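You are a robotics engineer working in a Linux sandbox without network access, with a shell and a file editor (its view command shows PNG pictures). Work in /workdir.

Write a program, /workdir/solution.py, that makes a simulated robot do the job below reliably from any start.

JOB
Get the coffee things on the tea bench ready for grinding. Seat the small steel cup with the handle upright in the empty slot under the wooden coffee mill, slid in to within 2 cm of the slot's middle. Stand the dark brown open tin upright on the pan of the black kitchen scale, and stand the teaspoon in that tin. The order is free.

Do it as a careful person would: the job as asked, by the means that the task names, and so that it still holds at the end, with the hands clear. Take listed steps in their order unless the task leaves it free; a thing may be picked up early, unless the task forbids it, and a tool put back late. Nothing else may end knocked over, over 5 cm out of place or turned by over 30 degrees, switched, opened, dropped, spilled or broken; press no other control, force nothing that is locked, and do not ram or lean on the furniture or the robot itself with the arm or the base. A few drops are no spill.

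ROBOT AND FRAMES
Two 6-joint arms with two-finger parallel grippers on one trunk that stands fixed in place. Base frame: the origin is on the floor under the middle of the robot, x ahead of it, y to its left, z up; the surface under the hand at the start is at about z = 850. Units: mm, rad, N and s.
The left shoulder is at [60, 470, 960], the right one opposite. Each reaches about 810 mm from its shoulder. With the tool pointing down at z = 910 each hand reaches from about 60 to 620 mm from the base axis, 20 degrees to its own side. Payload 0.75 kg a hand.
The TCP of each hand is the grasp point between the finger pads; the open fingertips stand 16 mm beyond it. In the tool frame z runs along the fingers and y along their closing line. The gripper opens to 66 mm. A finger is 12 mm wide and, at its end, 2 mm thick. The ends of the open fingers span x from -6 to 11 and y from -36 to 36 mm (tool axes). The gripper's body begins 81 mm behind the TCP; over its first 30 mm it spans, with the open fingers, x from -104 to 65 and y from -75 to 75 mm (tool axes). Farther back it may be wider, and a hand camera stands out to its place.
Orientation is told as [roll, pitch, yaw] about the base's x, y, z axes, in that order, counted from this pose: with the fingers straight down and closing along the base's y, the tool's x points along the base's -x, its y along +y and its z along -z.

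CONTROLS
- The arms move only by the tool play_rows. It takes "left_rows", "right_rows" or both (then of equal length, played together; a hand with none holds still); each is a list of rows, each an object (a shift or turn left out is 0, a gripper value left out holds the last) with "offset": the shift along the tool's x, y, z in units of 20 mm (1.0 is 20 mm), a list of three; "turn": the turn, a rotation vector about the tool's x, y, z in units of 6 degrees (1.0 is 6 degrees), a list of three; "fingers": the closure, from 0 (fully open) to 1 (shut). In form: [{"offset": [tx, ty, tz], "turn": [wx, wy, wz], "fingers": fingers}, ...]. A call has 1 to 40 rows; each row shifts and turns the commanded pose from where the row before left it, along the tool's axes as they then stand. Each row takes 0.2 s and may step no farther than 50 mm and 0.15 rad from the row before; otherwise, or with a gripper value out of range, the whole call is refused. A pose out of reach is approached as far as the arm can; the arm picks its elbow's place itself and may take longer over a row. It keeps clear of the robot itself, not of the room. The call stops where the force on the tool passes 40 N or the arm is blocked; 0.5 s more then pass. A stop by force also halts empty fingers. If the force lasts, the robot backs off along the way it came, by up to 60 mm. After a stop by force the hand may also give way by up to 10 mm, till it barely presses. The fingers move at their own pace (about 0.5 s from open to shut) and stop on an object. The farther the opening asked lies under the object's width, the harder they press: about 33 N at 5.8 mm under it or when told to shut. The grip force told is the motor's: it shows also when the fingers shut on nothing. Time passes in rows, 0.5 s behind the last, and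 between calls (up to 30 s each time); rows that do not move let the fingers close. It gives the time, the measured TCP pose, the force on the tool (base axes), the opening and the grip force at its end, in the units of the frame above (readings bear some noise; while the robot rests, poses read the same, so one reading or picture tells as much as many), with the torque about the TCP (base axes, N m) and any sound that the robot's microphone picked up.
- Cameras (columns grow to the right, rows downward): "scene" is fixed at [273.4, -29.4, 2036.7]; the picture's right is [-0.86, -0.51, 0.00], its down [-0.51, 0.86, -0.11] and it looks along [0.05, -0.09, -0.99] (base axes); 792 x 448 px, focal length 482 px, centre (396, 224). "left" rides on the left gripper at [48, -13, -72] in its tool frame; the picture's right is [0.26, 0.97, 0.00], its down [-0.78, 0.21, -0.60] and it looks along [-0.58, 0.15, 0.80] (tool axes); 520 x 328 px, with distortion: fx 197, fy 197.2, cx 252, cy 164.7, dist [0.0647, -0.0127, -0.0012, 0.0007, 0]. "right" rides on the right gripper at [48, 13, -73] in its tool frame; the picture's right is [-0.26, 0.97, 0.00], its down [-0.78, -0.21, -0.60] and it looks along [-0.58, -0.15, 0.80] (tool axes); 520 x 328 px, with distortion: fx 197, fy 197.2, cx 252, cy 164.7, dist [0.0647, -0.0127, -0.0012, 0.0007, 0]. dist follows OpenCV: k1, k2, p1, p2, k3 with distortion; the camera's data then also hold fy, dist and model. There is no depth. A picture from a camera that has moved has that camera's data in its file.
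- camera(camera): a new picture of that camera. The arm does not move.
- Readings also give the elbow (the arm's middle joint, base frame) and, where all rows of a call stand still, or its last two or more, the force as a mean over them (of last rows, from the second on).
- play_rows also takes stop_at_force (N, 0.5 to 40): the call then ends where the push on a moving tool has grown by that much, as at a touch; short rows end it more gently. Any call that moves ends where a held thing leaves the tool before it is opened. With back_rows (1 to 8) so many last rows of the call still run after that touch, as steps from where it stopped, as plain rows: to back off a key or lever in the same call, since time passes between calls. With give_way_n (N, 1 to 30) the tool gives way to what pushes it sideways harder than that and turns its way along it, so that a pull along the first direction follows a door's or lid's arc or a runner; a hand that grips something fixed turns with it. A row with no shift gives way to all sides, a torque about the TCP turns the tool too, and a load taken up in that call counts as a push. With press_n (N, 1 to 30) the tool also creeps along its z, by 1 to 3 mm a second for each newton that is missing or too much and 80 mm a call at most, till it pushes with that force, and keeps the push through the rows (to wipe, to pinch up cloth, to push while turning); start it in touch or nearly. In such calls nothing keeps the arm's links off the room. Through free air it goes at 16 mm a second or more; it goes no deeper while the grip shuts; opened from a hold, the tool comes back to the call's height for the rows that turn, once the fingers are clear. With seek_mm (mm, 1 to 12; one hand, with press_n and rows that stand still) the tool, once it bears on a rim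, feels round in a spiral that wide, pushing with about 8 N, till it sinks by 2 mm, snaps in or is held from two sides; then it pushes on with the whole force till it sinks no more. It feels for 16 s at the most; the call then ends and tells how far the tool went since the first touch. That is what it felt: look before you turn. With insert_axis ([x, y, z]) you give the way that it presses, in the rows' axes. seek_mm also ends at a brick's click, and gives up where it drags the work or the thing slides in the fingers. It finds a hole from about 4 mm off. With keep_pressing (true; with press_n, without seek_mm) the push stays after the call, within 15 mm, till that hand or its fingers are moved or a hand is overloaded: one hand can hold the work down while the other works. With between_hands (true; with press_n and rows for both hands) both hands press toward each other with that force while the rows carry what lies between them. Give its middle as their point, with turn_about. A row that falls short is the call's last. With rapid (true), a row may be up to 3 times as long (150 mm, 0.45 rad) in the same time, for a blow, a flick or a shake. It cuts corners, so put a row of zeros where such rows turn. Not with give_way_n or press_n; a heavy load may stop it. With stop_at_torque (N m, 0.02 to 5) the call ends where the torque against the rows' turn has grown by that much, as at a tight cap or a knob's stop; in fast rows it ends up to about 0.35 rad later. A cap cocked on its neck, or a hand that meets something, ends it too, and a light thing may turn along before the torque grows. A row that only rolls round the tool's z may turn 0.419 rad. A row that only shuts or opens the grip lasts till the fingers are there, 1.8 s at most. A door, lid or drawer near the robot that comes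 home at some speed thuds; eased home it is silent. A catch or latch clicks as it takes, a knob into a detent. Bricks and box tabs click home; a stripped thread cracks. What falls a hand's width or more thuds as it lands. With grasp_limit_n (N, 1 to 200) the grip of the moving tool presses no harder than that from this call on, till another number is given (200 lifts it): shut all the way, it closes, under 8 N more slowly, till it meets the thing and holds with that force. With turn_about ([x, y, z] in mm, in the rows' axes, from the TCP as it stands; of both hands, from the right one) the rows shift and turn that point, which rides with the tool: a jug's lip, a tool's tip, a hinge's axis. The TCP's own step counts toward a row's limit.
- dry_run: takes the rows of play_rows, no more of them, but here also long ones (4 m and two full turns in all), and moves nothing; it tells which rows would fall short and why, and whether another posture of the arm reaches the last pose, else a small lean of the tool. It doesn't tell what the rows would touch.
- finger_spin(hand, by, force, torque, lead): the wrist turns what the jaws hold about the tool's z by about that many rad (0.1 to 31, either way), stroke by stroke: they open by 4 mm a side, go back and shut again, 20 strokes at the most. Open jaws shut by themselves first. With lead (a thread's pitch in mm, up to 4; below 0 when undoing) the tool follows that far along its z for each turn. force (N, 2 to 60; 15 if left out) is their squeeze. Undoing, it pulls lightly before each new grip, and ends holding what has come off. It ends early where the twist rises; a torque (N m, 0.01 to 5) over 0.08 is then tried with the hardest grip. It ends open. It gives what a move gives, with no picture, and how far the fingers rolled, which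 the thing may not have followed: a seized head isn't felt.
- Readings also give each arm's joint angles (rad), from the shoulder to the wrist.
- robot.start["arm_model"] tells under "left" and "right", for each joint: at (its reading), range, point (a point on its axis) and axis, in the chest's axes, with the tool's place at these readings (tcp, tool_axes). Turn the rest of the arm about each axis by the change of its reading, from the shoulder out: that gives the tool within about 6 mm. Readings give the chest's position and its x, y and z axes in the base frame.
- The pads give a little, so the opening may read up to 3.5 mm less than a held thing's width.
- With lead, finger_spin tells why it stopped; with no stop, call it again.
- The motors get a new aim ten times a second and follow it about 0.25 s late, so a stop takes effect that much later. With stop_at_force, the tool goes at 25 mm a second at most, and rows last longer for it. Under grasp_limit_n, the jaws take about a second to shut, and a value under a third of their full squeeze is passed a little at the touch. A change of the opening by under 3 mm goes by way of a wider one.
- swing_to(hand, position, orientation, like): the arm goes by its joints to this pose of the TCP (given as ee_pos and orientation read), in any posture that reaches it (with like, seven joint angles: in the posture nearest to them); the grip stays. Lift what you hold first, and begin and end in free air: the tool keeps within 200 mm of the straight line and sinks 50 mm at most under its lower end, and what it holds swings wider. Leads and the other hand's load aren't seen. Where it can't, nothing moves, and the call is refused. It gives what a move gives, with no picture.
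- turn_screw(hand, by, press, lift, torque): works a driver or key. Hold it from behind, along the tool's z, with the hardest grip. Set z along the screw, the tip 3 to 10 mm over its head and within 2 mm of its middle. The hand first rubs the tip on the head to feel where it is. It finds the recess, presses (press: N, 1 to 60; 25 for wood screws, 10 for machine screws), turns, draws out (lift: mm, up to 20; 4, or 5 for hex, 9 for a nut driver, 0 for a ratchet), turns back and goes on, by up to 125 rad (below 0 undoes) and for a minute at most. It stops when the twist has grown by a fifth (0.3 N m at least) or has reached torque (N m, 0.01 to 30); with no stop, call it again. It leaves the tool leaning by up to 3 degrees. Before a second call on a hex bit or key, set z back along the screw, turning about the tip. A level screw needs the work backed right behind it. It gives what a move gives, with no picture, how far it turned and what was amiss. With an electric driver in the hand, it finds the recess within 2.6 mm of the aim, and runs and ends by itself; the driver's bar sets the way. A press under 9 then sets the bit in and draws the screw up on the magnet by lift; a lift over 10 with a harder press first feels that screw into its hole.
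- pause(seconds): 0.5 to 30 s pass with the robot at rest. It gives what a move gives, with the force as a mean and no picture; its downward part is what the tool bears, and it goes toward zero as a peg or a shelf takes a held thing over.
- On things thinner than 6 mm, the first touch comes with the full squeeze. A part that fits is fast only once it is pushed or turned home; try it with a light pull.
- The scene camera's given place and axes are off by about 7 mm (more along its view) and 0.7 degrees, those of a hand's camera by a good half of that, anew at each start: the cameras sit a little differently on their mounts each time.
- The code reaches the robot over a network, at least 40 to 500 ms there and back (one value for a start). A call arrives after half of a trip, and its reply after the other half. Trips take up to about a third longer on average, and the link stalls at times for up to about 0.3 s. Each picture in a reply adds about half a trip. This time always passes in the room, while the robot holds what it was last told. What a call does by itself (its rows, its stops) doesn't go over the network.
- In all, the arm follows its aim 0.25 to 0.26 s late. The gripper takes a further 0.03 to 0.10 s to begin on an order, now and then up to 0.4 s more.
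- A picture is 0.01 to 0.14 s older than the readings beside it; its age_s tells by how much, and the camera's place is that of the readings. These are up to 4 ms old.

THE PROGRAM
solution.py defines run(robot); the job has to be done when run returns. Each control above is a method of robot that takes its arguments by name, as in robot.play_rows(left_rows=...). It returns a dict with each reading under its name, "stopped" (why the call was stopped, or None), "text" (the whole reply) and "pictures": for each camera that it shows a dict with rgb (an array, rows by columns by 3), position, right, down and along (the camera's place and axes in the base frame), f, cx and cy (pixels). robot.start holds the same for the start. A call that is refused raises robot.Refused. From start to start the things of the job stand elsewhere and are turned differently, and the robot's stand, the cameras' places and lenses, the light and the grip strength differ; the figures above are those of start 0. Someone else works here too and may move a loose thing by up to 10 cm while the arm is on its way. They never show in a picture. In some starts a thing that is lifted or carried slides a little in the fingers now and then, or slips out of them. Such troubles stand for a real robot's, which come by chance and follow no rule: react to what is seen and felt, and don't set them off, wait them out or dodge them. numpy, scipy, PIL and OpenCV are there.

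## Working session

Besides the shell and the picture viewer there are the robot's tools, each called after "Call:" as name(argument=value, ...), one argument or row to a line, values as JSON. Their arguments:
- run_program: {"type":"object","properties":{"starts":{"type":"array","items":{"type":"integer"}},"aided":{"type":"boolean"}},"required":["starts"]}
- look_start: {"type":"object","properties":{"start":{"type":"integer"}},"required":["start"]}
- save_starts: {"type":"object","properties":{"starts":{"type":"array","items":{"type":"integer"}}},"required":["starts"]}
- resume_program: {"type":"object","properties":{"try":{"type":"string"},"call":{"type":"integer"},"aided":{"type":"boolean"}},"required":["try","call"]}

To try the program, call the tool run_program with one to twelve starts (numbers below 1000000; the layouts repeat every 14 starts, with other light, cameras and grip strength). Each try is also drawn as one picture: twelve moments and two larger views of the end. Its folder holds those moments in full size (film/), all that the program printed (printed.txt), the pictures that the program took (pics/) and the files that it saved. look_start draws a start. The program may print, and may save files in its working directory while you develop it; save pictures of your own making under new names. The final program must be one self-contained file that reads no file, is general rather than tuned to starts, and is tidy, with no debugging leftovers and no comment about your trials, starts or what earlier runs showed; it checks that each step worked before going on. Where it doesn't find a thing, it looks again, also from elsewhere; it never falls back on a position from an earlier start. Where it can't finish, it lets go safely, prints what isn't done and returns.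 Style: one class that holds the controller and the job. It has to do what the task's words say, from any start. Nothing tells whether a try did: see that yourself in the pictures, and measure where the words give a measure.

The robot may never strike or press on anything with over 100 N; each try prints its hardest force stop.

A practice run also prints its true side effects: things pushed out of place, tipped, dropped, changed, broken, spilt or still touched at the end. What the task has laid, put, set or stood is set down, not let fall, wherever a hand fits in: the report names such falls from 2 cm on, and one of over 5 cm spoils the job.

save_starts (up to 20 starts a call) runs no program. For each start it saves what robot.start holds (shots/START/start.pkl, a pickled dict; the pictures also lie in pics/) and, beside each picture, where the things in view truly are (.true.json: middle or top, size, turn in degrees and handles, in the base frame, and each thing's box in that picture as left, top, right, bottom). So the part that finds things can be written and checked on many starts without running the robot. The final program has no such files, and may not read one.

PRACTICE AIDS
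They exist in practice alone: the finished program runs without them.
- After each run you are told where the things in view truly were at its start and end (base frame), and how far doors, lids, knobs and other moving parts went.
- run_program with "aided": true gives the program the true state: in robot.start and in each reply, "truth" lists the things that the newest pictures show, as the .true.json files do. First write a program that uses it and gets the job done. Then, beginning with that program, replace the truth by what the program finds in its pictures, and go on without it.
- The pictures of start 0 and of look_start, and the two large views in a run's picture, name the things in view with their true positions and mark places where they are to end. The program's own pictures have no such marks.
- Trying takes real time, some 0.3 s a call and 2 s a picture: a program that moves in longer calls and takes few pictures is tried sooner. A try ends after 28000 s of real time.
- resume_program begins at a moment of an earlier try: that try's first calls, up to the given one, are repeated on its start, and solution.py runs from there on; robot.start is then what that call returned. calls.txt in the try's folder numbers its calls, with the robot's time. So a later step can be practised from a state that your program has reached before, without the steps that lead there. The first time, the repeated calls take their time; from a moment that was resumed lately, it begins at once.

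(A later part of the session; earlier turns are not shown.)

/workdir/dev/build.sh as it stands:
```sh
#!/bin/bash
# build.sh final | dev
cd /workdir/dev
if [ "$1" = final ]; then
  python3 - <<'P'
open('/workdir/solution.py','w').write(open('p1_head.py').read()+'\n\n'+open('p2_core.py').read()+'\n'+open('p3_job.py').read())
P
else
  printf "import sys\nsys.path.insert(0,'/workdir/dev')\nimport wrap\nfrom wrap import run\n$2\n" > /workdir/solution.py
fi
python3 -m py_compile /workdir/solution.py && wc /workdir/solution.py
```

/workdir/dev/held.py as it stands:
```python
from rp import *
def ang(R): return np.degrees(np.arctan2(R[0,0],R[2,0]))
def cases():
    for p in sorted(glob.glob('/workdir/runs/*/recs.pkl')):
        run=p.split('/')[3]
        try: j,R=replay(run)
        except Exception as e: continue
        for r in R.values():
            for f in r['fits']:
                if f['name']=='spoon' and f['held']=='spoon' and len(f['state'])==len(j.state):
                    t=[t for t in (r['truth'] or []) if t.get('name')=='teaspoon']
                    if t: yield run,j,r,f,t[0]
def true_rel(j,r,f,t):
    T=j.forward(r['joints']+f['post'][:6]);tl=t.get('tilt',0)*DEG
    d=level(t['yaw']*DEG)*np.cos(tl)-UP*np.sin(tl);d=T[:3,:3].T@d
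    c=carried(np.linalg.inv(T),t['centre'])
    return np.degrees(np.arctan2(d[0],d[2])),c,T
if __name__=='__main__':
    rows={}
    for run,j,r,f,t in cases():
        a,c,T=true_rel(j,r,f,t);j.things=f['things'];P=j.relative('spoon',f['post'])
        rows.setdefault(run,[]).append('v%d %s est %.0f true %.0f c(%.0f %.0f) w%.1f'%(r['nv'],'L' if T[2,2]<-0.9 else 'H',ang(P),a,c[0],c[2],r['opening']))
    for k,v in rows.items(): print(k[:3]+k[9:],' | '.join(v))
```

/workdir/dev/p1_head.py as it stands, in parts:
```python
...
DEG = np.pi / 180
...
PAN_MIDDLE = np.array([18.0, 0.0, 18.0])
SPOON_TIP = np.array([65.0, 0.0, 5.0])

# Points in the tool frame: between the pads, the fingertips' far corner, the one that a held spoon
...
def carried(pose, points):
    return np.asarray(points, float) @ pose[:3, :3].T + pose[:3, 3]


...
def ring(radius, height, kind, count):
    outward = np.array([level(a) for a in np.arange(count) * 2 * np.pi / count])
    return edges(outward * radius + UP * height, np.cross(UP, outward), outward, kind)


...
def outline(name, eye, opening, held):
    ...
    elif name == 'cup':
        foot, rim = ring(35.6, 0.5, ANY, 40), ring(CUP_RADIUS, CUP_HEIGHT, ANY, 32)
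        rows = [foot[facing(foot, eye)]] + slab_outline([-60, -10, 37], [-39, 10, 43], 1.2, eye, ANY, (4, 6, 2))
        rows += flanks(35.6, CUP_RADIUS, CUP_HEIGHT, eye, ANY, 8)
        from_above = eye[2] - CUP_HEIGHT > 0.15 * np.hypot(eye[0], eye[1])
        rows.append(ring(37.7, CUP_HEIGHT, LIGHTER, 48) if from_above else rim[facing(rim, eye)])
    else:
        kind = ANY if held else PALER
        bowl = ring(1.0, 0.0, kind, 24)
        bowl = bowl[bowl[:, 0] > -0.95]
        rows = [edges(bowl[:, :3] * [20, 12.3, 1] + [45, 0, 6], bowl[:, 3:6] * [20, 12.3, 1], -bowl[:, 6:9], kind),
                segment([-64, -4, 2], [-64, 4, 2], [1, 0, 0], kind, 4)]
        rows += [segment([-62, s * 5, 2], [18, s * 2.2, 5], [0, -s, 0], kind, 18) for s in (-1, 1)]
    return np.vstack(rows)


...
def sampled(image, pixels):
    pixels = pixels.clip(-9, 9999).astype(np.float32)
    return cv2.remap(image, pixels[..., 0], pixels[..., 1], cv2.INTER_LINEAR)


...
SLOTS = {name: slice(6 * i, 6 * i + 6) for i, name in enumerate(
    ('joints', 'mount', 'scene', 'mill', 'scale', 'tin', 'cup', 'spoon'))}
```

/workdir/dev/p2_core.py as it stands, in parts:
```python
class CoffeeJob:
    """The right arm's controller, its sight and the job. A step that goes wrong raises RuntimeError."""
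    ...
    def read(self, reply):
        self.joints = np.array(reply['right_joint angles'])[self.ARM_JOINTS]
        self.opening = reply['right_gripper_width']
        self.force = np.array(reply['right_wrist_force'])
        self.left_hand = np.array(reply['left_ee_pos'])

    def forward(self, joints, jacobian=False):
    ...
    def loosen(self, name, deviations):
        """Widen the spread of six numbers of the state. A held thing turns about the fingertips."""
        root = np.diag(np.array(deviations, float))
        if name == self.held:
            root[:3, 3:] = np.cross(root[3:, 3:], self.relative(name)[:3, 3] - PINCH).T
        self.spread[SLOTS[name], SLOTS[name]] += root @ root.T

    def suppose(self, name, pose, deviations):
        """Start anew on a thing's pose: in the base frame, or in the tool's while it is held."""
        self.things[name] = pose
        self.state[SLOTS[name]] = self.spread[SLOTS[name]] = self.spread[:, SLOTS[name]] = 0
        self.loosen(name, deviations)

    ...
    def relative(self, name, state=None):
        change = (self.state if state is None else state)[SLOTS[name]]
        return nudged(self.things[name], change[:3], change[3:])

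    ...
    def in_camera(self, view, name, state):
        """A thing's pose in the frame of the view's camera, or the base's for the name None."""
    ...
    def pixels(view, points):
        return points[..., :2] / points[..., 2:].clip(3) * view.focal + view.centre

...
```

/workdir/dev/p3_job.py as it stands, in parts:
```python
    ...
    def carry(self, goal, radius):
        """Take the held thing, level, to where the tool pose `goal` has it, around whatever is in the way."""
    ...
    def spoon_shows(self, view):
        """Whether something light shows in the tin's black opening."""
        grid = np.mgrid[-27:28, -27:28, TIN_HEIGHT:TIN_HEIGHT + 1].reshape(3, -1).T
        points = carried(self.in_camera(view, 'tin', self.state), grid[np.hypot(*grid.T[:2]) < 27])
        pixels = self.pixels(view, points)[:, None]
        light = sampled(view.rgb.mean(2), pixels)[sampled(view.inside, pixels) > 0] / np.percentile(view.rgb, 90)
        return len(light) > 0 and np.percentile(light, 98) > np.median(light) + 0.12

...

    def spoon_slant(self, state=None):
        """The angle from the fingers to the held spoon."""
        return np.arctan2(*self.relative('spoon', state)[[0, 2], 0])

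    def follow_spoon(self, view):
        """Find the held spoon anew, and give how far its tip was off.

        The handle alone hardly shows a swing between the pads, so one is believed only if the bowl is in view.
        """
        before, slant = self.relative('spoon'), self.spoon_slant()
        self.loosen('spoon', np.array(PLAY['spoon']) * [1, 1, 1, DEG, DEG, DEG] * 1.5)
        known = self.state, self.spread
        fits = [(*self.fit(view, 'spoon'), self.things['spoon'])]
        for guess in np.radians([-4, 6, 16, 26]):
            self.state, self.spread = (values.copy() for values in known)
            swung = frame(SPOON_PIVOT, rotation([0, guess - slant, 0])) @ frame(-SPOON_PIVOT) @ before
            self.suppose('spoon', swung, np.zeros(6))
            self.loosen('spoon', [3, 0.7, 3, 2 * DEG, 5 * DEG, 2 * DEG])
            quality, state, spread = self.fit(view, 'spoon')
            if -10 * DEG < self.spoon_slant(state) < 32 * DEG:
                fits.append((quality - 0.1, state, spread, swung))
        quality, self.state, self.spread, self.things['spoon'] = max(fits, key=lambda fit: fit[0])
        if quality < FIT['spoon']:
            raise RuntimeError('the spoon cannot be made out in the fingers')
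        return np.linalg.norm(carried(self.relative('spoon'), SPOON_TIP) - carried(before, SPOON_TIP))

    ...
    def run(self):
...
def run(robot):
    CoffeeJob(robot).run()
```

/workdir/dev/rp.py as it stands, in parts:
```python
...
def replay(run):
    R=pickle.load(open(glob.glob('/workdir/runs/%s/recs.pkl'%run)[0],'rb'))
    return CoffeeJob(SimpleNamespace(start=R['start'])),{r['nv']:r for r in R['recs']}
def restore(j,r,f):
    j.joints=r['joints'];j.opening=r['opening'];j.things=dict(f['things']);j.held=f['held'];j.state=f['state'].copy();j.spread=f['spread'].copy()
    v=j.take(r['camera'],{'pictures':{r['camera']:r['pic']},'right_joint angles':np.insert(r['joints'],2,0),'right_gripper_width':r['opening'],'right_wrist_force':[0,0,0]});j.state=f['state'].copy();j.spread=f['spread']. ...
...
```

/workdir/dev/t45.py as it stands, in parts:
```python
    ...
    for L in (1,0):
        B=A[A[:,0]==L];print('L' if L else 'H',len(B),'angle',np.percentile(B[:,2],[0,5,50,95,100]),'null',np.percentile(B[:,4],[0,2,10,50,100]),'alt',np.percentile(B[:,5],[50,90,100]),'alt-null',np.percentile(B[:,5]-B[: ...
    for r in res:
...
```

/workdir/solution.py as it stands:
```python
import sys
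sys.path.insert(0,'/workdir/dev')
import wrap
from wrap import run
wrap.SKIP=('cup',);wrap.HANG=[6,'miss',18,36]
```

Call:
run_program(
  starts=[504,502,503,506],
  aided=true,
)

```text
start 504: the program ran to its end; ended at 194 s after 138 calls; force stops 0; side effects: none; picture: runs/049_start504/film.png
truly, at the start (base frame, mm): grounds cup middle [406.0, -58.0, 878.0], turned -90.0 degrees; ground coffee tin middle [369.0, -245.0, 892.0], turned 55.0 degrees; kitchen scale pan top [633.0, -320.0, 868.0], turned -90.0 degrees; teaspoon middle [388.0, -334.0, 852.0], turned -16.0 degrees; coffee mill crank middle [410.0, 8.0, 1036.0], turned to -0.0 degrees (shut 0.0, open 360.0); kitchen scale tare button middle [529.0, -375.0, 869.0], slid to -0.0 (shut 0.0, open 2.0); guest cup middle [575.0, 470.0, 882.0], turned -90.0 degrees; tea cup middle [560.0, 310.0, 889.0], turned -90.0 degrees; guest cup middle [575.0, 610.0, 882.0], turned -90.0 degrees; kitchen scale middle [615.0, -320.0, 859.0], turned -90.0 degrees
truly, at the end (base frame, mm): grounds cup middle [406.0, -58.0, 878.0], turned -90.0 degrees; coffee mill cup bay top [405.0, 70.0, 862.0], turned -90.0 degrees; ground coffee tin middle [638.0, -322.0, 910.0], turned 28.0 degrees; teaspoon middle [647.0, -319.0, 923.0], turned -166.0 degrees; coffee mill crank middle [410.0, 8.0, 1036.0], turned to -0.0 degrees (shut 0.0, open 360.0); coffee mill middle [410.0, 70.0, 927.0], turned -90.0 degrees; guest cup middle [575.0, 470.0, 882.0], turned -90.0 degrees; bamboo whisk middle [560.0, 55.0, 903.0], turned -90.0 degrees; tea cup middle [560.0, 310.0, 889.0], turned -90.0 degrees; guest cup middle [575.0, 610.0, 882.0], turned -90.0 degrees
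truly, parts that move: coffee mill crank turns from 0 (shut) to 360 (open) degrees: -0 at the start, -0 to -0 on the way, -0 at the end; kitchen scale tare button slides from 0 (shut) to 2 (open) mm: -0 at the start, -0 to -0 on the way, -0 at the end; green tea button slides from 0 (shut) to 3 (open) mm: -0 at the start, -0 to -0 on the way, -0 at the end; tea chest top drawer slides from 0 (shut) to 416 (open) mm: 0 at the start, 0 to 0 on the way, 0 at the end; kettle switch turns from 0 (shut) to 14 (open) degrees: 0 at the start, 0 to 0 on the way, 0 at the end; kettle lid turns from 0 (shut) to 82 (open) degrees: -0 at the start, -0 to -0 on the way, -0 at the end
The coffee things are ready.

start 502: the program ran to its end; ended at 208 s after 164 calls; force stops 0; side effects: none; picture: runs/049_start502/film.png
truly, at the start (base frame, mm): grounds cup middle [448.0, -125.0, 878.0], turned -90.0 degrees; ground coffee tin middle [467.0, -269.0, 892.0], turned 177.0 degrees; kitchen scale pan top [683.0, -370.0, 868.0], turned -90.0 degrees; teaspoon middle [355.0, -284.0, 852.0], turned 130.0 degrees; coffee mill crank middle [460.0, -42.0, 1036.0], turned to -0.0 degrees (shut 0.0, open 360.0); kitchen scale tare button middle [579.0, -425.0, 869.0], slid to -0.0 (shut 0.0, open 2.0); coffee mill middle [460.0, 20.0, 927.0], turned -90.0 degrees; guest cup middle [625.0, 420.0, 882.0], turned -90.0 degrees; guest cup middle [625.0, 560.0, 882.0], turned -90.0 degrees
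truly, at the end (base frame, mm): grounds cup middle [448.0, -125.0, 878.0], turned -90.0 degrees; coffee mill cup bay top [455.0, 20.0, 862.0], turned -90.0 degrees; ground coffee tin middle [676.0, -367.0, 910.0], turned 153.0 degrees; teaspoon middle [691.0, -364.0, 926.0], turned -173.0 degrees; coffee mill crank middle [460.0, -42.0, 1036.0], turned to -0.0 degrees (shut 0.0, open 360.0); coffee mill middle [460.0, 20.0, 927.0], turned -90.0 degrees; guest cup middle [625.0, 420.0, 882.0], turned -90.0 degrees; bamboo whisk middle [610.0, 5.0, 903.0], turned -90.0 degrees; guest cup middle [625.0, 560.0, 882.0], turned -90.0 degrees
truly, parts that move: coffee mill crank turns from 0 (shut) to 360 (open) degrees: -0 at the start, -0 to -0 on the way, -0 at the end; kitchen scale tare button slides from 0 (shut) to 2 (open) mm: -0 at the start, -0 to -0 on the way, -0 at the end; green tea button slides from 0 (shut) to 3 (open) mm: -0 at the start, -0 to -0 on the way, -0 at the end; kettle switch turns from 0 (shut) to 14 (open) degrees: 0 at the start, 0 to 0 on the way, 0 at the end; kettle lid turns from 0 (shut) to 82 (open) degrees: -0 at the start, -0 to -0 on the way, -0 at the end
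With the tin, it slipped out of the fingers.
The coffee things are ready.

start 503: the program ran to its end; ended at 958 s after 477 calls; force stops 0; side effects: none; picture: runs/049_start503/film.png
truly, at the start (base frame, mm): grounds cup middle [378.0, -89.0, 878.0], turned -90.0 degrees; ground coffee tin middle [491.0, -242.0, 892.0], turned -160.0 degrees; kitchen scale pan top [683.0, -320.0, 868.0], turned -90.0 degrees; teaspoon middle [475.0, -414.0, 852.0], turned -18.0 degrees; guest cup middle [625.0, 470.0, 882.0], turned -90.0 degrees; kitchen scale tare button middle [579.0, -375.0, 869.0], slid to -0.0 (shut 0.0, open 2.0); tea cup middle [610.0, 310.0, 889.0], turned -90.0 degrees; guest cup middle [625.0, 610.0, 882.0], turned -90.0 degrees; coffee mill crank middle [460.0, 8.0, 1036.0], turned to -0.0 degrees (shut 0.0, open 360.0); serving tray middle [685.0, 540.0, 859.0], turned -90.0 degrees; kitchen scale middle [665.0, -320.0, 859.0], turned -90.0 degrees; tea cup middle [710.0, 310.0, 889.0], turned -90.0 degrees; wooden saucer middle [735.0, 470.0, 863.0], turned -90.0 degrees; wooden saucer middle [735.0, 610.0, 863.0], turned -90.0 degrees; matcha bowl middle [630.0, 170.0, 885.0], turned -90.0 degrees
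truly, at the end (base frame, mm): grounds cup middle [378.0, -89.0, 878.0], turned -90.0 degrees; coffee mill cup bay top [455.0, 70.0, 862.0], turned -90.0 degrees; ground coffee tin middle [683.0, -321.0, 910.0], turned 179.0 degrees; teaspoon middle [779.0, -296.0, 872.0], turned -163.0 degrees; coffee mill crank middle [460.0, 8.0, 1036.0], turned to -0.0 degrees (shut 0.0, open 360.0); guest cup middle [625.0, 470.0, 882.0], turned -90.0 degrees; coffee mill middle [460.0, 70.0, 927.0], turned -90.0 degrees; tea cup middle [610.0, 310.0, 889.0], turned -90.0 degrees; guest cup middle [625.0, 610.0, 882.0], turned -90.0 degrees; serving tray middle [685.0, 540.0, 859.0], turned -90.0 degrees; tea cup middle [710.0, 310.0, 889.0], turned -90.0 degrees; wooden saucer middle [735.0, 470.0, 863.0], turned -90.0 degrees; wooden saucer middle [735.0, 610.0, 863.0], turned -90.0 degrees; bamboo whisk middle [610.0, 55.0, 903.0], turned -90.0 degrees; matcha bowl middle [630.0, 170.0, 885.0], turned -90.0 degrees
truly, parts that move: kitchen scale tare button slides from 0 (shut) to 2 (open) mm: -0 at the start, -0 to -0 on the way, -0 at the end; coffee mill crank turns from 0 (shut) to 360 (open) degrees: -0 at the start, -0 to -0 on the way, -0 at the end; green tea button slides from 0 (shut) to 3 (open) mm: -0 at the start, -0 to -0 on the way, -0 at the end; kettle switch turns from 0 (shut) to 14 (open) degrees: 0 at the start, 0 to 0 on the way, 0 at the end; tea chest top drawer slides from 0 (shut) to 416 (open) mm: 0 at the start, 0 to 0 on the way, 0 at the end; kettle lid turns from 0 (shut) to 82 (open) degrees: -0 at the start, -0 to -0 on the way, -0 at the end
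With the spoon, the spoon is nowhere to be seen.
With the spoon, the spoon is nowhere to be seen.
With the spoon, the spoon is nowhere to be seen.
With the spoon, the spoon is nowhere to be seen.
With the spoon, the spoon is nowhere to be seen.
With the spoon, the spoon is nowhere to be seen.
With the spoon, the spoon is nowhere to be seen.
Not done: the spoon in the tin.

start 506: the program ran to its end; ended at 183 s after 143 calls; force stops 0; side effects: none; picture: runs/049_start506/film.png
truly, at the start (base frame, mm): grounds cup middle [440.0, -207.0, 878.0], turned -90.0 degrees; ground coffee tin middle [435.0, -358.0, 892.0], turned 15.0 degrees; kitchen scale pan top [633.0, -320.0, 868.0], turned -90.0 degrees; teaspoon middle [336.0, -384.0, 852.0], turned 81.0 degrees; guest cup middle [575.0, 470.0, 882.0], turned -90.0 degrees; tea cup middle [560.0, 310.0, 889.0], turned -90.0 degrees; guest cup middle [575.0, 610.0, 882.0], turned -90.0 degrees; kitchen scale tare button middle [529.0, -375.0, 869.0], slid to -0.0 (shut 0.0, open 2.0); serving tray middle [635.0, 540.0, 859.0], turned -90.0 degrees; wooden saucer middle [685.0, 470.0, 863.0], turned -90.0 degrees; tea cup middle [660.0, 310.0, 889.0], turned -90.0 degrees; wooden saucer middle [685.0, 610.0, 863.0], turned -90.0 degrees; kitchen scale middle [615.0, -320.0, 859.0], turned -90.0 degrees; matcha bowl middle [580.0, 170.0, 885.0], turned -90.0 degrees
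truly, at the end (base frame, mm): grounds cup middle [440.0, -207.0, 878.0], turned -90.0 degrees; coffee mill cup bay top [405.0, 70.0, 862.0], turned -90.0 degrees; ground coffee tin middle [631.0, -325.0, 910.0], turned 11.0 degrees; teaspoon middle [655.0, -320.0, 933.0], turned -165.0 degrees; coffee mill crank middle [410.0, 8.0, 1036.0], turned to -0.0 degrees (shut 0.0, open 360.0); guest cup middle [575.0, 470.0, 882.0], turned -90.0 degrees; coffee mill middle [410.0, 70.0, 927.0], turned -90.0 degrees; tea cup middle [560.0, 310.0, 889.0], turned -90.0 degrees; guest cup middle [575.0, 610.0, 882.0], turned -90.0 degrees; serving tray middle [635.0, 540.0, 859.0], turned -90.0 degrees; wooden saucer middle [685.0, 470.0, 863.0], turned -90.0 degrees; tea cup middle [660.0, 310.0, 889.0], turned -90.0 degrees; bamboo whisk middle [560.0, 55.0, 903.0], turned -90.0 degrees; wooden saucer middle [685.0, 610.0, 863.0], turned -90.0 degrees; matcha bowl middle [580.0, 170.0, 885.0], turned -90.0 degrees
truly, parts that move: kitchen scale tare button slides from 0 (shut) to 2 (open) mm: -0 at the start, -0 to -0 on the way, -0 at the end; coffee mill crank turns from 0 (shut) to 360 (open) degrees: -0 at the start, -0 to -0 on the way, -0 at the end; kettle switch turns from 0 (shut) to 14 (open) degrees: 0 at the start, 0 to 0 on the way, 0 at the end; kettle lid turns from 0 (shut) to 82 (open) degrees: -0 at the start, -0 to -0 on the way, -0 at the end
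The coffee things are ready.
```

```bash
cd /workdir; for d in runs/049_*; do echo $d; sed -n '/deliver_spoon/,$p' $d/dev.txt | grep -E "follow|HANG|shows|STOP|put_back" | head -12| cut -c1-170; done; python3 - <<'E'
import cv2,numpy as np,glob,re
ims=[]
for d in sorted(glob.glob('runs/049_*')):
    v=[int(x) for x in re.findall(r'follow v(\d+)',open(d+'/dev.txt').read())]
    row=[cv2.imread(d+'/v%03d.jpg'%i)[:230,130:370] for i in (v[1],v[-1],v[-1]+1)]
    for r in row: cv2.putText(r,d[-3:],(2,225),0,0.5,(0,255,255))
    ims+=row
g=np.vstack([np.hstack(ims[i:i+6]) for i in range(0,len(ims),6)])
cv2.imwrite('/tmp/a.png',cv2.resize(g,None,fx=1.2,fy=1.2,interpolation=cv2.INTER_CUBIC))
E
```

```text
runs/049_start502
101   follow v21 tip moved 6.1 angle 76 rel [31.1 -1.2 27.1] w 8.2 at [353 -298 879] tilt 2 [0.73 0.51 0.62 0.63 0.63] true [(131.0, 2)]
127 HANG 36 7.9
130   follow v22 tip moved 71.2 angle 32 rel [16.4 -0.7 44.1] w 7.9 at [556 -403 1009] tilt 105 [0.29 0.58 0.55 0.71 0.74] true [(5.0, 93)]
134   follow v24 tip moved 1.9 angle 30 rel [15.8 -0.3 42.4] w 7.9 at [673 -387 1053] tilt 96 [0.62 0.63 0.55 0.49 0.51] true [(-168.0, 84)]
138   shows v25 True 2285 [0.05 0.60]
157   shows v26 True 2285 [0.04 1.02]
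161   shows v28 True 2285 [0.05 1.03]
runs/049_start503
76   follow v15 tip moved 0.9 angle 77 rel [33.2 -0.7 27.4] w 8.4 at [477 -425 882] tilt 1 [0.69 0.48 0.44 0.44 0.73] true [(-17.0, 4)]
81   follow v16 tip moved 1.6 angle 78 rel [33.9 -0.7 26.8] w 8.4 at [596 -355 1006] tilt 60 [0.78 0.58 0.54 0.51 0.62] true [(-166.0, 53)]
86   follow v18 tip moved 1.3 angle 78 rel [32.8 -0.9 27.0] w 8.4 at [762 -323 1050] tilt 76 [0.71 0.63 0.64 0.47 0.67] true [(-164.0, 70)]
93   shows v19 True 164 [0.11 0.52]
111   shows v20 False 2285 [0.06 0.11]
160   shows v30 False 2285 [0.06 0.10]
213   shows v40 False 2285 [0.06 0.10]
266   shows v50 False 2285 [0.06 0.10]
270   shows v52 False 2285 [0.06 0.10]
319   shows v62 False 2285 [0.06 0.09]
370   shows v72 False 2285 [0.06 0.11]
421   shows v82 False 2285 [0.06 0.10]
runs/049_start504
75   follow v15 tip moved 1.7 angle 77 rel [32.6 -0.4 26.7] w 8.2 at [383 -331 883] tilt 1 [0.71 0.46 0.45 0.61 0.66] true [(-17.0, 3)]
103 HANG 18 8.0
106   follow v16 tip moved 102.7 angle 12 rel [10.8 -1.1 51.0] w 8.0 at [531 -350 1007] tilt 125 [0.54 0.54 0.66 0.65 0.76] true [(16.0, 99)]
110   follow v18 tip moved 1.8 angle 13 rel [10.5 -1.4 49.8] w 7.8 at [626 -325 1051] tilt 106 [0.54 0.59 0.54 0.59 0.60] true [(-163.0, 80)]
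113   shows v19 True 2285 [0.06 0.69]
132   shows v20 True 2285 [0.05 1.12]
136   shows v22 True 2285 [0.06 1.13]
runs/049_start506
79   follow v15 tip moved 3.0 angle 77 rel [33.4 -0.0 26.7] w 8.2 at [345 -387 878] tilt 1 [0.79 0.50 0.37 0.44 0.47] true [(80.0, 3)]
106 HANG 6 7.9
108   follow v16 tip moved 88.6 angle 22 rel [3.8 -0.4 39.0] w 7.9 at [537 -353 1028] tilt 115 [0.42 0.59 0.68 0.83 0.83] true [(14.0, 115)]
115   follow v18 tip moved 2.2 angle 22 rel [4.1 -0.1 36.9] w 7.9 at [640 -328 1053] tilt 100 [0.80 0.59 0.79 0.77 0.79] true [(13.0, 100)]
120   shows v19 True 2285 [0.06 0.40]
137   shows v20 True 2285 [0.05 0.57]
141   shows v22 True 2285 [0.05 0.57]
```

View /tmp/a.png

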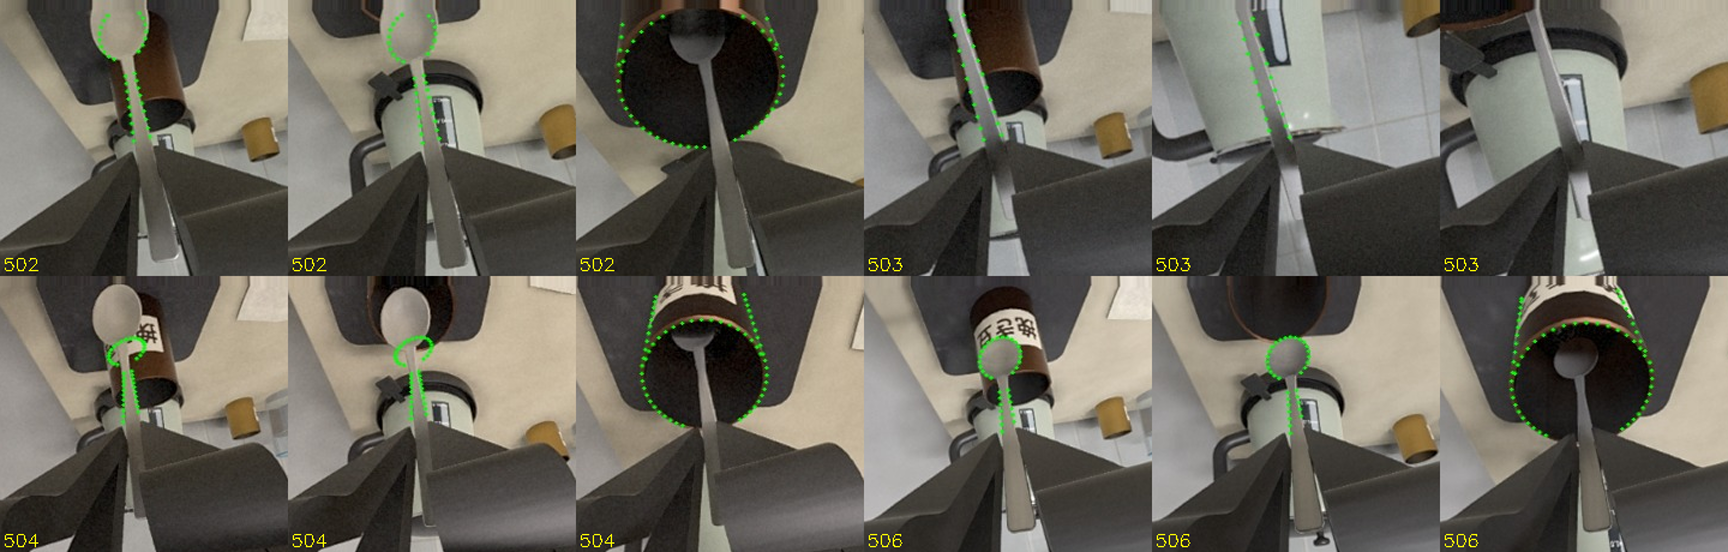

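```bash
cd /workdir/dev; export OMP_NUM_THREADS=1 OPENBLAS_NUM_THREADS=1; python3 - <<'E'
s=open('p3_job.py').read()
s=s.replace("return len(light) > 0 and np.percentile","return len(light) > len(points) / 4 and np.percentile")
s=s.replace("for guess in np.radians([-4, 6, 16, 26]):","for guess in np.radians(np.arange(-6, 60, 8)):")
s=s.replace("self.loosen('spoon', [3, 0.7, 3, 2 * DEG, 5 * DEG, 2 * DEG])","self.loosen('spoon', [4, 0.7, 4, 2 * DEG, 4 * DEG, 2 * DEG])")
s=s.replace("""            if -10 * DEG < self.spoon_slant(state) < 32 * DEG:
""","""            bowl = self.pixels(view, carried(self.in_camera(view, 'spoon', state), [[SPOON_BOWL]]))
            if sampled(view.clear, bowl).all():
""")
s=s.replace('''    def spoon_slant(self, state=None):
        """The angle from the fingers to the held spoon."""
        return np.arctan2(*self.relative('spoon', state)[[0, 2], 0])
''','''    def spoon_slant(self):
        """The angle from the fingers to the held spoon."""
        return np.arctan2(*self.relative('spoon')[[0, 2], 0])
''')
open('p3_job.py','w').write(s)
s=open('p1_head.py').read()
s=s.replace("SPOON_TIP = np.array([65.0, 0.0, 5.0])\n","SPOON_BOWL = np.array([45.0, 0.0, 6.0])\nSPOON_TIP = np.array([65.0, 0.0, 5.0])\n")
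s=s.replace("bowl = ring(1.0, 0.0, kind, 24)","bowl = ring(1.0, 0.0, kind, 48 if held else 24)").replace("* [20, 12.3, 1] + [45, 0, 6], bowl","* [20, 12.3, 1] + SPOON_BOWL, bowl")
open('p1_head.py','w').write(s)
E
cat > t46.py <<'E'
from held import *
from multiprocessing import Pool
def seq(run):
    try: j,R=replay(run)
    except Exception: return []
    out=[];carry=None
    for r in R.values():
        fs=[f for f in r['fits'] if f['name']=='spoon' and f['held']=='spoon' and len(f['state'])==len(j.state)]
        if not fs: continue
        f=fs[0];T=j.forward(r['joints']);L=T[2,2]<-0.96 and T[2,3]<930
        v=restore(j,r,f);S=SLOTS['spoon']
        if not L:
            if carry is None: continue
            j.suppose('spoon',carry[0],np.zeros(6));j.spread[S,S]=carry[1]
        box=[]
        def fit(*a):
            x=CoffeeJob.fit(j,*a);b=sampled(v.clear,j.pixels(v,carried(j.in_camera(v,'spoon',x[1]),[[SPOON_BOWL]]))).all();box.append((x[0],ang(j.relative('spoon',x[1])),b));return x
        j.fit=fit;a0=ang(j.relative('spoon'))
        try: d=j.follow_spoon(v)
        except RuntimeError: d=-1
        del j.fit
        t=[t for t in r['truth'] or [] if t.get('name')=='teaspoon'];tr=true_rel(j,r,f,t[0])[0] if t else -99
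        if run[:3] in('048','049'): carry=(j.relative('spoon'),j.spread[S,S].copy())
        else: carry=(j.relative('spoon'),j.spread[S,S].copy()) if L else None
        alt=max([b for b in box[1:] if b[2]] or [(0,0,0)])
        out.append((run,r['nv'],L,a0,ang(j.relative('spoon')),d,box[0][0],alt[0],alt[1],tr))
    return out
if __name__=='__main__':
    with Pool(3) as P: res=sum(P.map(seq,[p.split('/')[3] for p in sorted(glob.glob('/workdir/runs/*/recs.pkl'))]),[])
    A=np.array([r[2:] for r in res if r[0][:3]!='049'],float)
    for L in (1,0):
        B=A[A[:,0]==L];print('L' if L else 'H',len(B),'angle',np.percentile(B[:,2],[0,5,50,95,100]),'null',np.percentile(B[:,4],[0,2,10,50,100]),'alt',np.percentile(B[:,5],[50,90,100]),'alt-null',np.percentile(B[:,5]-B[:,4],[50,90,97,100]))
    for r in res:
        if r[7]-r[6]>-0.02 or r[6]<0.53 or r[0][:3]=='049': print('%s v%d %d %.0f->%.0f d %.1f null %.2f alt %.2f at %.0f true %.0f'%r)
E
time python3 t46.py
```

```text
L 91 angle [-11.78  75.64  76.68  77.84  78.32] null [0.52 0.53 0.62 0.71 0.83] alt [0.5  0.61 0.67] alt-null [-0.19 -0.09 -0.01  0.11]
H 94 angle [72.21 73.96 76.05 77.33 78.34] null [0.58 0.62 0.67 0.75 0.83] alt [0.61 0.69 0.78] alt-null [-0.12 -0.03  0.01  0.03]
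010_start7 v34 0 76->76 d 0.8 null 0.77 alt 0.76 at -10 true 78
013_start10 v42 1 78->-12 d 146.9 null 0.53 alt 0.64 at -12 true 77
013_start10 v49 1 78->76 d 4.1 null 0.57 alt 0.60 at 23 true 75
013_start5 v33 0 77->75 d 4.9 null 0.58 alt 0.61 at -1 true 80
016_start23 v29 0 76->76 d 1.2 null 0.72 alt 0.72 at 4 true 82
025_start40 v29 0 76->74 d 3.4 null 0.70 alt 0.71 at -14 true 79
027_start201 v42 1 78->78 d 1.0 null 0.52 alt 0.55 at -18 true 75
028_start211 v29 0 76->75 d 1.9 null 0.69 alt 0.70 at -20 true 81
029_start222 v36 0 78->77 d 0.7 null 0.77 alt 0.76 at -10 true 80
041_start317 v30 0 76->76 d 0.5 null 0.77 alt 0.78 at -20 true 82
048_start500 v18 0 77->75 d 3.6 null 0.67 alt 0.68 at -13 true 77
048_start503 v16 0 77->76 d 1.8 null 0.75 alt 0.74 at -20 true 79
049_start502 v21 1 78->76 d 6.1 null 0.73 alt 0.56 at 31 true 76
049_start502 v22 0 76->45 d 46.7 null 0.24 alt 0.85 at 45 true 49
049_start502 v24 0 45->44 d 1.8 null 0.72 alt 0.74 at 43 true 43
049_start503 v15 1 78->77 d 0.9 null 0.69 alt 0.49 at 0 true 74
049_start503 v16 0 77->78 d 1.3 null 0.78 alt 0.69 at -10 true 85
049_start503 v18 0 78->77 d 1.6 null 0.71 alt 0.71 at -15 true 84
049_start504 v15 1 78->77 d 1.7 null 0.71 alt 0.61 at 30 true 75
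049_start504 v16 0 77->39 d 57.9 null 0.51 alt 0.84 at 39 true 56
049_start504 v18 0 39->38 d 2.4 null 0.85 alt 0.87 at 37 true 39
049_start506 v15 1 78->77 d 3.0 null 0.79 alt 0.45 at 32 true 75
049_start506 v16 0 77->21 d 86.0 null 0.46 alt 0.84 at 21 true 72
049_start506 v18 0 21->21 d 1.7 null 0.85 alt 0.87 at 21 true 42
real	1m50.812s
user	3m20.655s
sys	0m7.902s
```

```bash
cd /workdir/dev; sed -i 's/fits.append((quality - 0.1, state, spread, swung))/fits.append((quality - 0.18, state, spread, swung))/' p3_job.py; echo 0 > count; ./build.sh dev "wrap.SKIP=('cup',);wrap.HANG=[47,'miss',53]"; sed -n '/def follow_spoon/,/def deliver_spoon/p' p3_job.py
```

```text
  5  10 122 /workdir/solution.py
    def follow_spoon(self, view):
        """Find the held spoon anew, and give how far its tip was off.

        The handle alone hardly shows a swing between the pads, so one is believed only if the bowl is in view.
        """
        before, slant = self.relative('spoon'), self.spoon_slant()
        self.loosen('spoon', np.array(PLAY['spoon']) * [1, 1, 1, DEG, DEG, DEG] * 1.5)
        known = self.state, self.spread
        fits = [(*self.fit(view, 'spoon'), self.things['spoon'])]
        for guess in np.radians(np.arange(-6, 60, 8)):
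            self.state, self.spread = (values.copy() for values in known)
            swung = frame(SPOON_PIVOT, rotation([0, guess - slant, 0])) @ frame(-SPOON_PIVOT) @ before
            self.suppose('spoon', swung, np.zeros(6))
            self.loosen('spoon', [4, 0.7, 4, 2 * DEG, 4 * DEG, 2 * DEG])
            quality, state, spread = self.fit(view, 'spoon')
            bowl = self.pixels(view, carried(self.in_camera(view, 'spoon', state), [[SPOON_BOWL]]))
            if sampled(view.clear, bowl).all():
                fits.append((quality - 0.18, state, spread, swung))
        quality, self.state, self.spread, self.things['spoon'] = max(fits, key=lambda fit: fit[0])
        if quality < FIT['spoon']:
            raise RuntimeError('the spoon cannot be made out in the fingers')
        return np.linalg.norm(carried(self.relative('spoon'), SPOON_TIP) - carried(before, SPOON_TIP))

    def deliver_spoon(self):
```

Call:
run_program(
  starts=[504,503,506],
  aided=true,
)

```text
start 504: the program ran to its end; ended at 194 s after 139 calls; force stops 0; side effects: none; picture: runs/050_start504/film.png
truly, at the start (base frame, mm): grounds cup middle [406.0, -58.0, 878.0], turned -90.0 degrees; ground coffee tin middle [369.0, -245.0, 892.0], turned 55.0 degrees; kitchen scale pan top [633.0, -320.0, 868.0], turned -90.0 degrees; teaspoon middle [388.0, -334.0, 852.0], turned -16.0 degrees; coffee mill crank middle [410.0, 8.0, 1036.0], turned to -0.0 degrees (shut 0.0, open 360.0); kitchen scale tare button middle [529.0, -375.0, 869.0], slid to -0.0 (shut 0.0, open 2.0); guest cup middle [575.0, 470.0, 882.0], turned -90.0 degrees; tea cup middle [560.0, 310.0, 889.0], turned -90.0 degrees; guest cup middle [575.0, 610.0, 882.0], turned -90.0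 degrees; kitchen scale middle [615.0, -320.0, 859.0], turned -90.0 degrees
truly, at the end (base frame, mm): grounds cup middle [406.0, -58.0, 878.0], turned -90.0 degrees; coffee mill cup bay top [405.0, 70.0, 862.0], turned -90.0 degrees; ground coffee tin middle [640.0, -317.0, 910.0], turned 30.0 degrees; teaspoon middle [651.0, -314.0, 924.0], turned -164.0 degrees; coffee mill crank middle [410.0, 8.0, 1036.0], turned to -0.0 degrees (shut 0.0, open 360.0); coffee mill middle [410.0, 70.0, 927.0], turned -90.0 degrees; guest cup middle [575.0, 470.0, 882.0], turned -90.0 degrees; bamboo whisk middle [560.0, 55.0, 903.0], turned -90.0 degrees; tea cup middle [560.0, 310.0, 889.0], turned -90.0 degrees; guest cup middle [575.0, 610.0, 882.0], turned -90.0 degrees
truly, parts that move: coffee mill crank turns from 0 (shut) to 360 (open) degrees: -0 at the start, -0 to -0 on the way, -0 at the end; kitchen scale tare button slides from 0 (shut) to 2 (open) mm: -0 at the start, -0 to -0 on the way, -0 at the end; green tea button slides from 0 (shut) to 3 (open) mm: -0 at the start, -0 to -0 on the way, -0 at the end; tea chest top drawer slides from 0 (shut) to 416 (open) mm: 0 at the start, 0 to 0 on the way, 0 at the end; kettle switch turns from 0 (shut) to 14 (open) degrees: 0 at the start, 0 to 0 on the way, 0 at the end; kettle lid turns from 0 (shut) to 82 (open) degrees: -0 at the start, -0 to -0 on the way, -0 at the end
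The coffee things are ready.

start 503: the program ran to its end; ended at 293 s after 203 calls; force stops 0; side effects: none; picture: runs/050_start503/film.png
truly, at the start (base frame, mm): grounds cup middle [378.0, -89.0, 878.0], turned -90.0 degrees; ground coffee tin middle [491.0, -242.0, 892.0], turned -160.0 degrees; kitchen scale pan top [683.0, -320.0, 868.0], turned -90.0 degrees; teaspoon middle [475.0, -414.0, 852.0], turned -18.0 degrees; guest cup middle [625.0, 470.0, 882.0], turned -90.0 degrees; kitchen scale tare button middle [579.0, -375.0, 869.0], slid to -0.0 (shut 0.0, open 2.0); tea cup middle [610.0, 310.0, 889.0], turned -90.0 degrees; guest cup middle [625.0, 610.0, 882.0], turned -90.0 degrees; coffee mill crank middle [460.0, 8.0, 1036.0], turned to -0.0 degrees (shut 0.0, open 360.0); serving tray middle [685.0, 540.0, 859.0], turned -90.0 degrees; kitchen scale middle [665.0, -320.0, 859.0], turned -90.0 degrees; tea cup middle [710.0, 310.0, 889.0], turned -90.0 degrees; wooden saucer middle [735.0, 470.0, 863.0], turned -90.0 degrees; wooden saucer middle [735.0, 610.0, 863.0], turned -90.0 degrees; matcha bowl middle [630.0, 170.0, 885.0], turned -90.0 degrees
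truly, at the end (base frame, mm): grounds cup middle [378.0, -89.0, 878.0], turned -90.0 degrees; coffee mill cup bay top [455.0, 70.0, 862.0], turned -90.0 degrees; ground coffee tin middle [676.0, -326.0, 910.0], turned 178.0 degrees; teaspoon middle [692.0, -319.0, 928.0], turned -167.0 degrees; coffee mill crank middle [460.0, 8.0, 1036.0], turned to -0.0 degrees (shut 0.0, open 360.0); guest cup middle [625.0, 470.0, 882.0], turned -90.0 degrees; coffee mill middle [460.0, 70.0, 927.0], turned -90.0 degrees; tea cup middle [610.0, 310.0, 889.0], turned -90.0 degrees; guest cup middle [625.0, 610.0, 882.0], turned -90.0 degrees; serving tray middle [685.0, 540.0, 859.0], turned -90.0 degrees; tea cup middle [710.0, 310.0, 889.0], turned -90.0 degrees; wooden saucer middle [735.0, 470.0, 863.0], turned -90.0 degrees; bamboo whisk middle [610.0, 55.0, 903.0], turned -90.0 degrees; wooden saucer middle [735.0, 610.0, 863.0], turned -90.0 degrees; matcha bowl middle [630.0, 170.0, 885.0], turned -90.0 degrees
truly, parts that move: kitchen scale tare button slides from 0 (shut) to 2 (open) mm: -0 at the start, -0 to -0 on the way, -0 at the end; coffee mill crank turns from 0 (shut) to 360 (open) degrees: -0 at the start, -0 to -0 on the way, -0 at the end; green tea button slides from 0 (shut) to 3 (open) mm: -0 at the start, -0 to -0 on the way, -0 at the end; kettle switch turns from 0 (shut) to 14 (open) degrees: 0 at the start, 0 to 0 on the way, 0 at the end; tea chest top drawer slides from 0 (shut) to 416 (open) mm: 0 at the start, 0 to 0 on the way, 0 at the end; kettle lid turns from 0 (shut) to 82 (open) degrees: -0 at the start, -0 to -0 on the way, -0 at the end
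With the spoon, it has missed the tin.
The coffee things are ready.

start 506: the program ran to its end; ended at 176 s after 133 calls; force stops 0; side effects: none; picture: runs/050_start506/film.png
truly, at the start (base frame, mm): grounds cup middle [440.0, -207.0, 878.0], turned -90.0 degrees; ground coffee tin middle [435.0, -358.0, 892.0], turned 15.0 degrees; kitchen scale pan top [633.0, -320.0, 868.0], turned -90.0 degrees; teaspoon middle [336.0, -384.0, 852.0], turned 81.0 degrees; guest cup middle [575.0, 470.0, 882.0], turned -90.0 degrees; tea cup middle [560.0, 310.0, 889.0], turned -90.0 degrees; guest cup middle [575.0, 610.0, 882.0], turned -90.0 degrees; kitchen scale tare button middle [529.0, -375.0, 869.0], slid to -0.0 (shut 0.0, open 2.0); serving tray middle [635.0, 540.0, 859.0], turned -90.0 degrees; wooden saucer middle [685.0, 470.0, 863.0], turned -90.0 degrees; tea cup middle [660.0, 310.0, 889.0], turned -90.0 degrees; wooden saucer middle [685.0, 610.0, 863.0], turned -90.0 degrees; kitchen scale middle [615.0, -320.0, 859.0], turned -90.0 degrees; matcha bowl middle [580.0, 170.0, 885.0], turned -90.0 degrees
truly, at the end (base frame, mm): grounds cup middle [440.0, -207.0, 878.0], turned -90.0 degrees; coffee mill cup bay top [405.0, 70.0, 862.0], turned -90.0 degrees; ground coffee tin middle [639.0, -327.0, 910.0], turned 15.0 degrees; teaspoon middle [654.0, -324.0, 926.0], turned -166.0 degrees; coffee mill crank middle [410.0, 8.0, 1036.0], turned to -0.0 degrees (shut 0.0, open 360.0); guest cup middle [575.0, 470.0, 882.0], turned -90.0 degrees; coffee mill middle [410.0, 70.0, 927.0], turned -90.0 degrees; tea cup middle [560.0, 310.0, 889.0], turned -90.0 degrees; guest cup middle [575.0, 610.0, 882.0], turned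 -90.0 degrees; serving tray middle [635.0, 540.0, 859.0], turned -90.0 degrees; wooden saucer middle [685.0, 470.0, 863.0], turned -90.0 degrees; tea cup middle [660.0, 310.0, 889.0], turned -90.0 degrees; bamboo whisk middle [560.0, 55.0, 903.0], turned -90.0 degrees; wooden saucer middle [685.0, 610.0, 863.0], turned -90.0 degrees; matcha bowl middle [580.0, 170.0, 885.0], turned -90.0 degrees
truly, parts that move: kitchen scale tare button slides from 0 (shut) to 2 (open) mm: -0 at the start, -0 to -0 on the way, -0 at the end; coffee mill crank turns from 0 (shut) to 360 (open) degrees: -0 at the start, -0 to -0 on the way, -0 at the end; kettle switch turns from 0 (shut) to 14 (open) degrees: 0 at the start, 0 to 0 on the way, 0 at the end; kettle lid turns from 0 (shut) to 82 (open) degrees: -0 at the start, -0 to -0 on the way, -0 at the end
The coffee things are ready.
```

```bash
cd /workdir; for d in runs/050_*; do echo $d; sed -n '/deliver_spoon/,$p' $d/dev.txt | grep -E "follow|HANG|shows|STOP|put_back" | head -14| cut -c1-190; done; python3 - <<'E'
import cv2,numpy as np,glob,re
ims=[]
for d in sorted(glob.glob('runs/050_*')):
    t=open(d+'/dev.txt').read();v=[int(x) for x in re.findall(r'follow v(\d+)',t)];w=int(re.findall(r'shows v(\d+)',t)[0])
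    row=[cv2.imread(d+'/v%03d.jpg'%i)[:230,130:370] for i in (v[1],w-1,w)]
    for r in row: cv2.putText(r,d[-3:],(2,225),0,0.5,(0,255,255))
    ims+=row
g=np.vstack([np.hstack(ims[i:i+3]) for i in range(0,len(ims),3)])
cv2.imwrite('/tmp/a.png',g)
E
```

```text
runs/050_start503
76   follow v15 tip moved 3.5 angle 75 rel [30.8 -0.9 28.1] w 8.1 at [478 -423 882] tilt 2 [0.66 0.48 0.47 0.50 0.35 0.66 0.71 0.67 0.76 0.73] true [(-17.0, 3)]
81   follow v16 tip moved 1.3 angle 76 rel [31.7 -0.7 27.5] w 8.1 at [590 -360 1007] tilt 60 [0.76 0.74 0.70 0.68 0.50 0.63 0.78 0.78 0.79 0.78] true [(-168.0, 53)]
88   follow v18 tip moved 0.4 angle 75 rel [31.7 -0.7 27.5] w 8.1 at [756 -324 1052] tilt 77 [0.72 0.77 0.74 0.58 0.60 0.61 0.54 0.59 0.64 0.70] true [(-167.0, 70)]
93   shows v19 False 69 [0.56 0.61]
93 == put_back
131   shows v20 False 2285 [0.06 0.10]
162   follow v26 tip moved 2.3 angle 77 rel [34.1 -0.4 27.1] w 8.4 at [483 -427 881] tilt 2 [0.67 0.45 0.45 0.45 0.41 0.72 0.77 0.69 0.74 0.76] true [(-18.0, 3)]
167   follow v27 tip moved 1.3 angle 77 rel [34.9 -0.4 26.7] w 8.4 at [546 -368 1006] tilt 60 [0.77 0.67 0.59 0.52 0.60 0.41 0.79 0.82 0.81 0.80] true [(-167.0, 54)]
172   follow v29 tip moved 0.3 angle 77 rel [34.7 -0.4 26.5] w 8.4 at [718 -332 1048] tilt 68 [0.69 0.53 0.59 0.57 0.59 0.61 0.59 0.59 0.62 0.64] true [(-167.0, 63)]
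179   shows v30 True 1521 [0.05 0.84]
196   shows v31 True 2285 [0.05 0.59]
200   shows v33 True 2285 [0.06 0.60]
runs/050_start504
77   follow v15 tip moved 0.9 angle 77 rel [33.4 -0.4 26.9] w 8.2 at [385 -329 882] tilt 1 [0.75 0.44 0.38 0.40 0.37 0.58 0.58 0.74 0.72 0.75] true [(-16.0, 3)]
99 HANG 53 7.8
102   follow v16 tip moved 52.2 angle 45 rel [21.0 -0.7 38.5] w 7.8 at [515 -353 1011] tilt 92 [0.41 0.63 0.52 0.63 0.65 0.63 0.66 0.69 0.79 0.80] true [(-163.0, 81)]
106   follow v18 tip moved 3.5 angle 46 rel [21.2 -0.4 36.0] w 7.8 at [652 -315 1052] tilt 78 [0.75 0.49 0.54 0.53 0.52 0.45 0.53 0.77 0.81 0.80] true [(-164.0, 68)]
113   shows v19 True 2167 [0.07 0.78]
133   shows v20 True 2285 [0.06 1.11]
137   shows v22 True 2285 [0.06 1.13]
runs/050_start506
68   follow v15 tip moved 3.5 angle 76 rel [32.3 0.1 26.1] w 8.2 at [344 -388 879] tilt 2 [0.79 0.44 0.35 0.41 0.48 0.48 0.49 0.68 0.67 0.75] true [(81.0, 2)]
90 HANG 47 7.9
93   follow v16 tip moved 1.1 angle 76 rel [32.4 0.4 26.5] w 7.9 at [511 -360 1007] tilt 60 [0.55 0.58 0.68 0.66 0.65 0.64 0.71 0.73 0.82 0.84] true [(-172.0, 79)]
97   follow v18 tip moved 48.7 angle 45 rel [21.8 -0.2 36.5] w 7.9 at [695 -317 1048] tilt 99 [0.56 0.48 0.51 0.58 0.68 0.70 0.77 0.79 0.78 0.83] true [(-160.0, 87)]
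99   follow v19 tip moved 4.1 angle 46 rel [21.8 0.0 33.8] w 7.9 at [662 -323 1055] tilt 83 [0.77 0.51 0.56 0.53 0.51 0.52 0.80 0.80 0.81 0.80] true [(-166.0, 73)]
105   shows v20 True 2188 [0.06 0.76]
126   shows v21 True 2285 [0.05 1.07]
131   shows v23 True 2285 [0.05 1.07]
```

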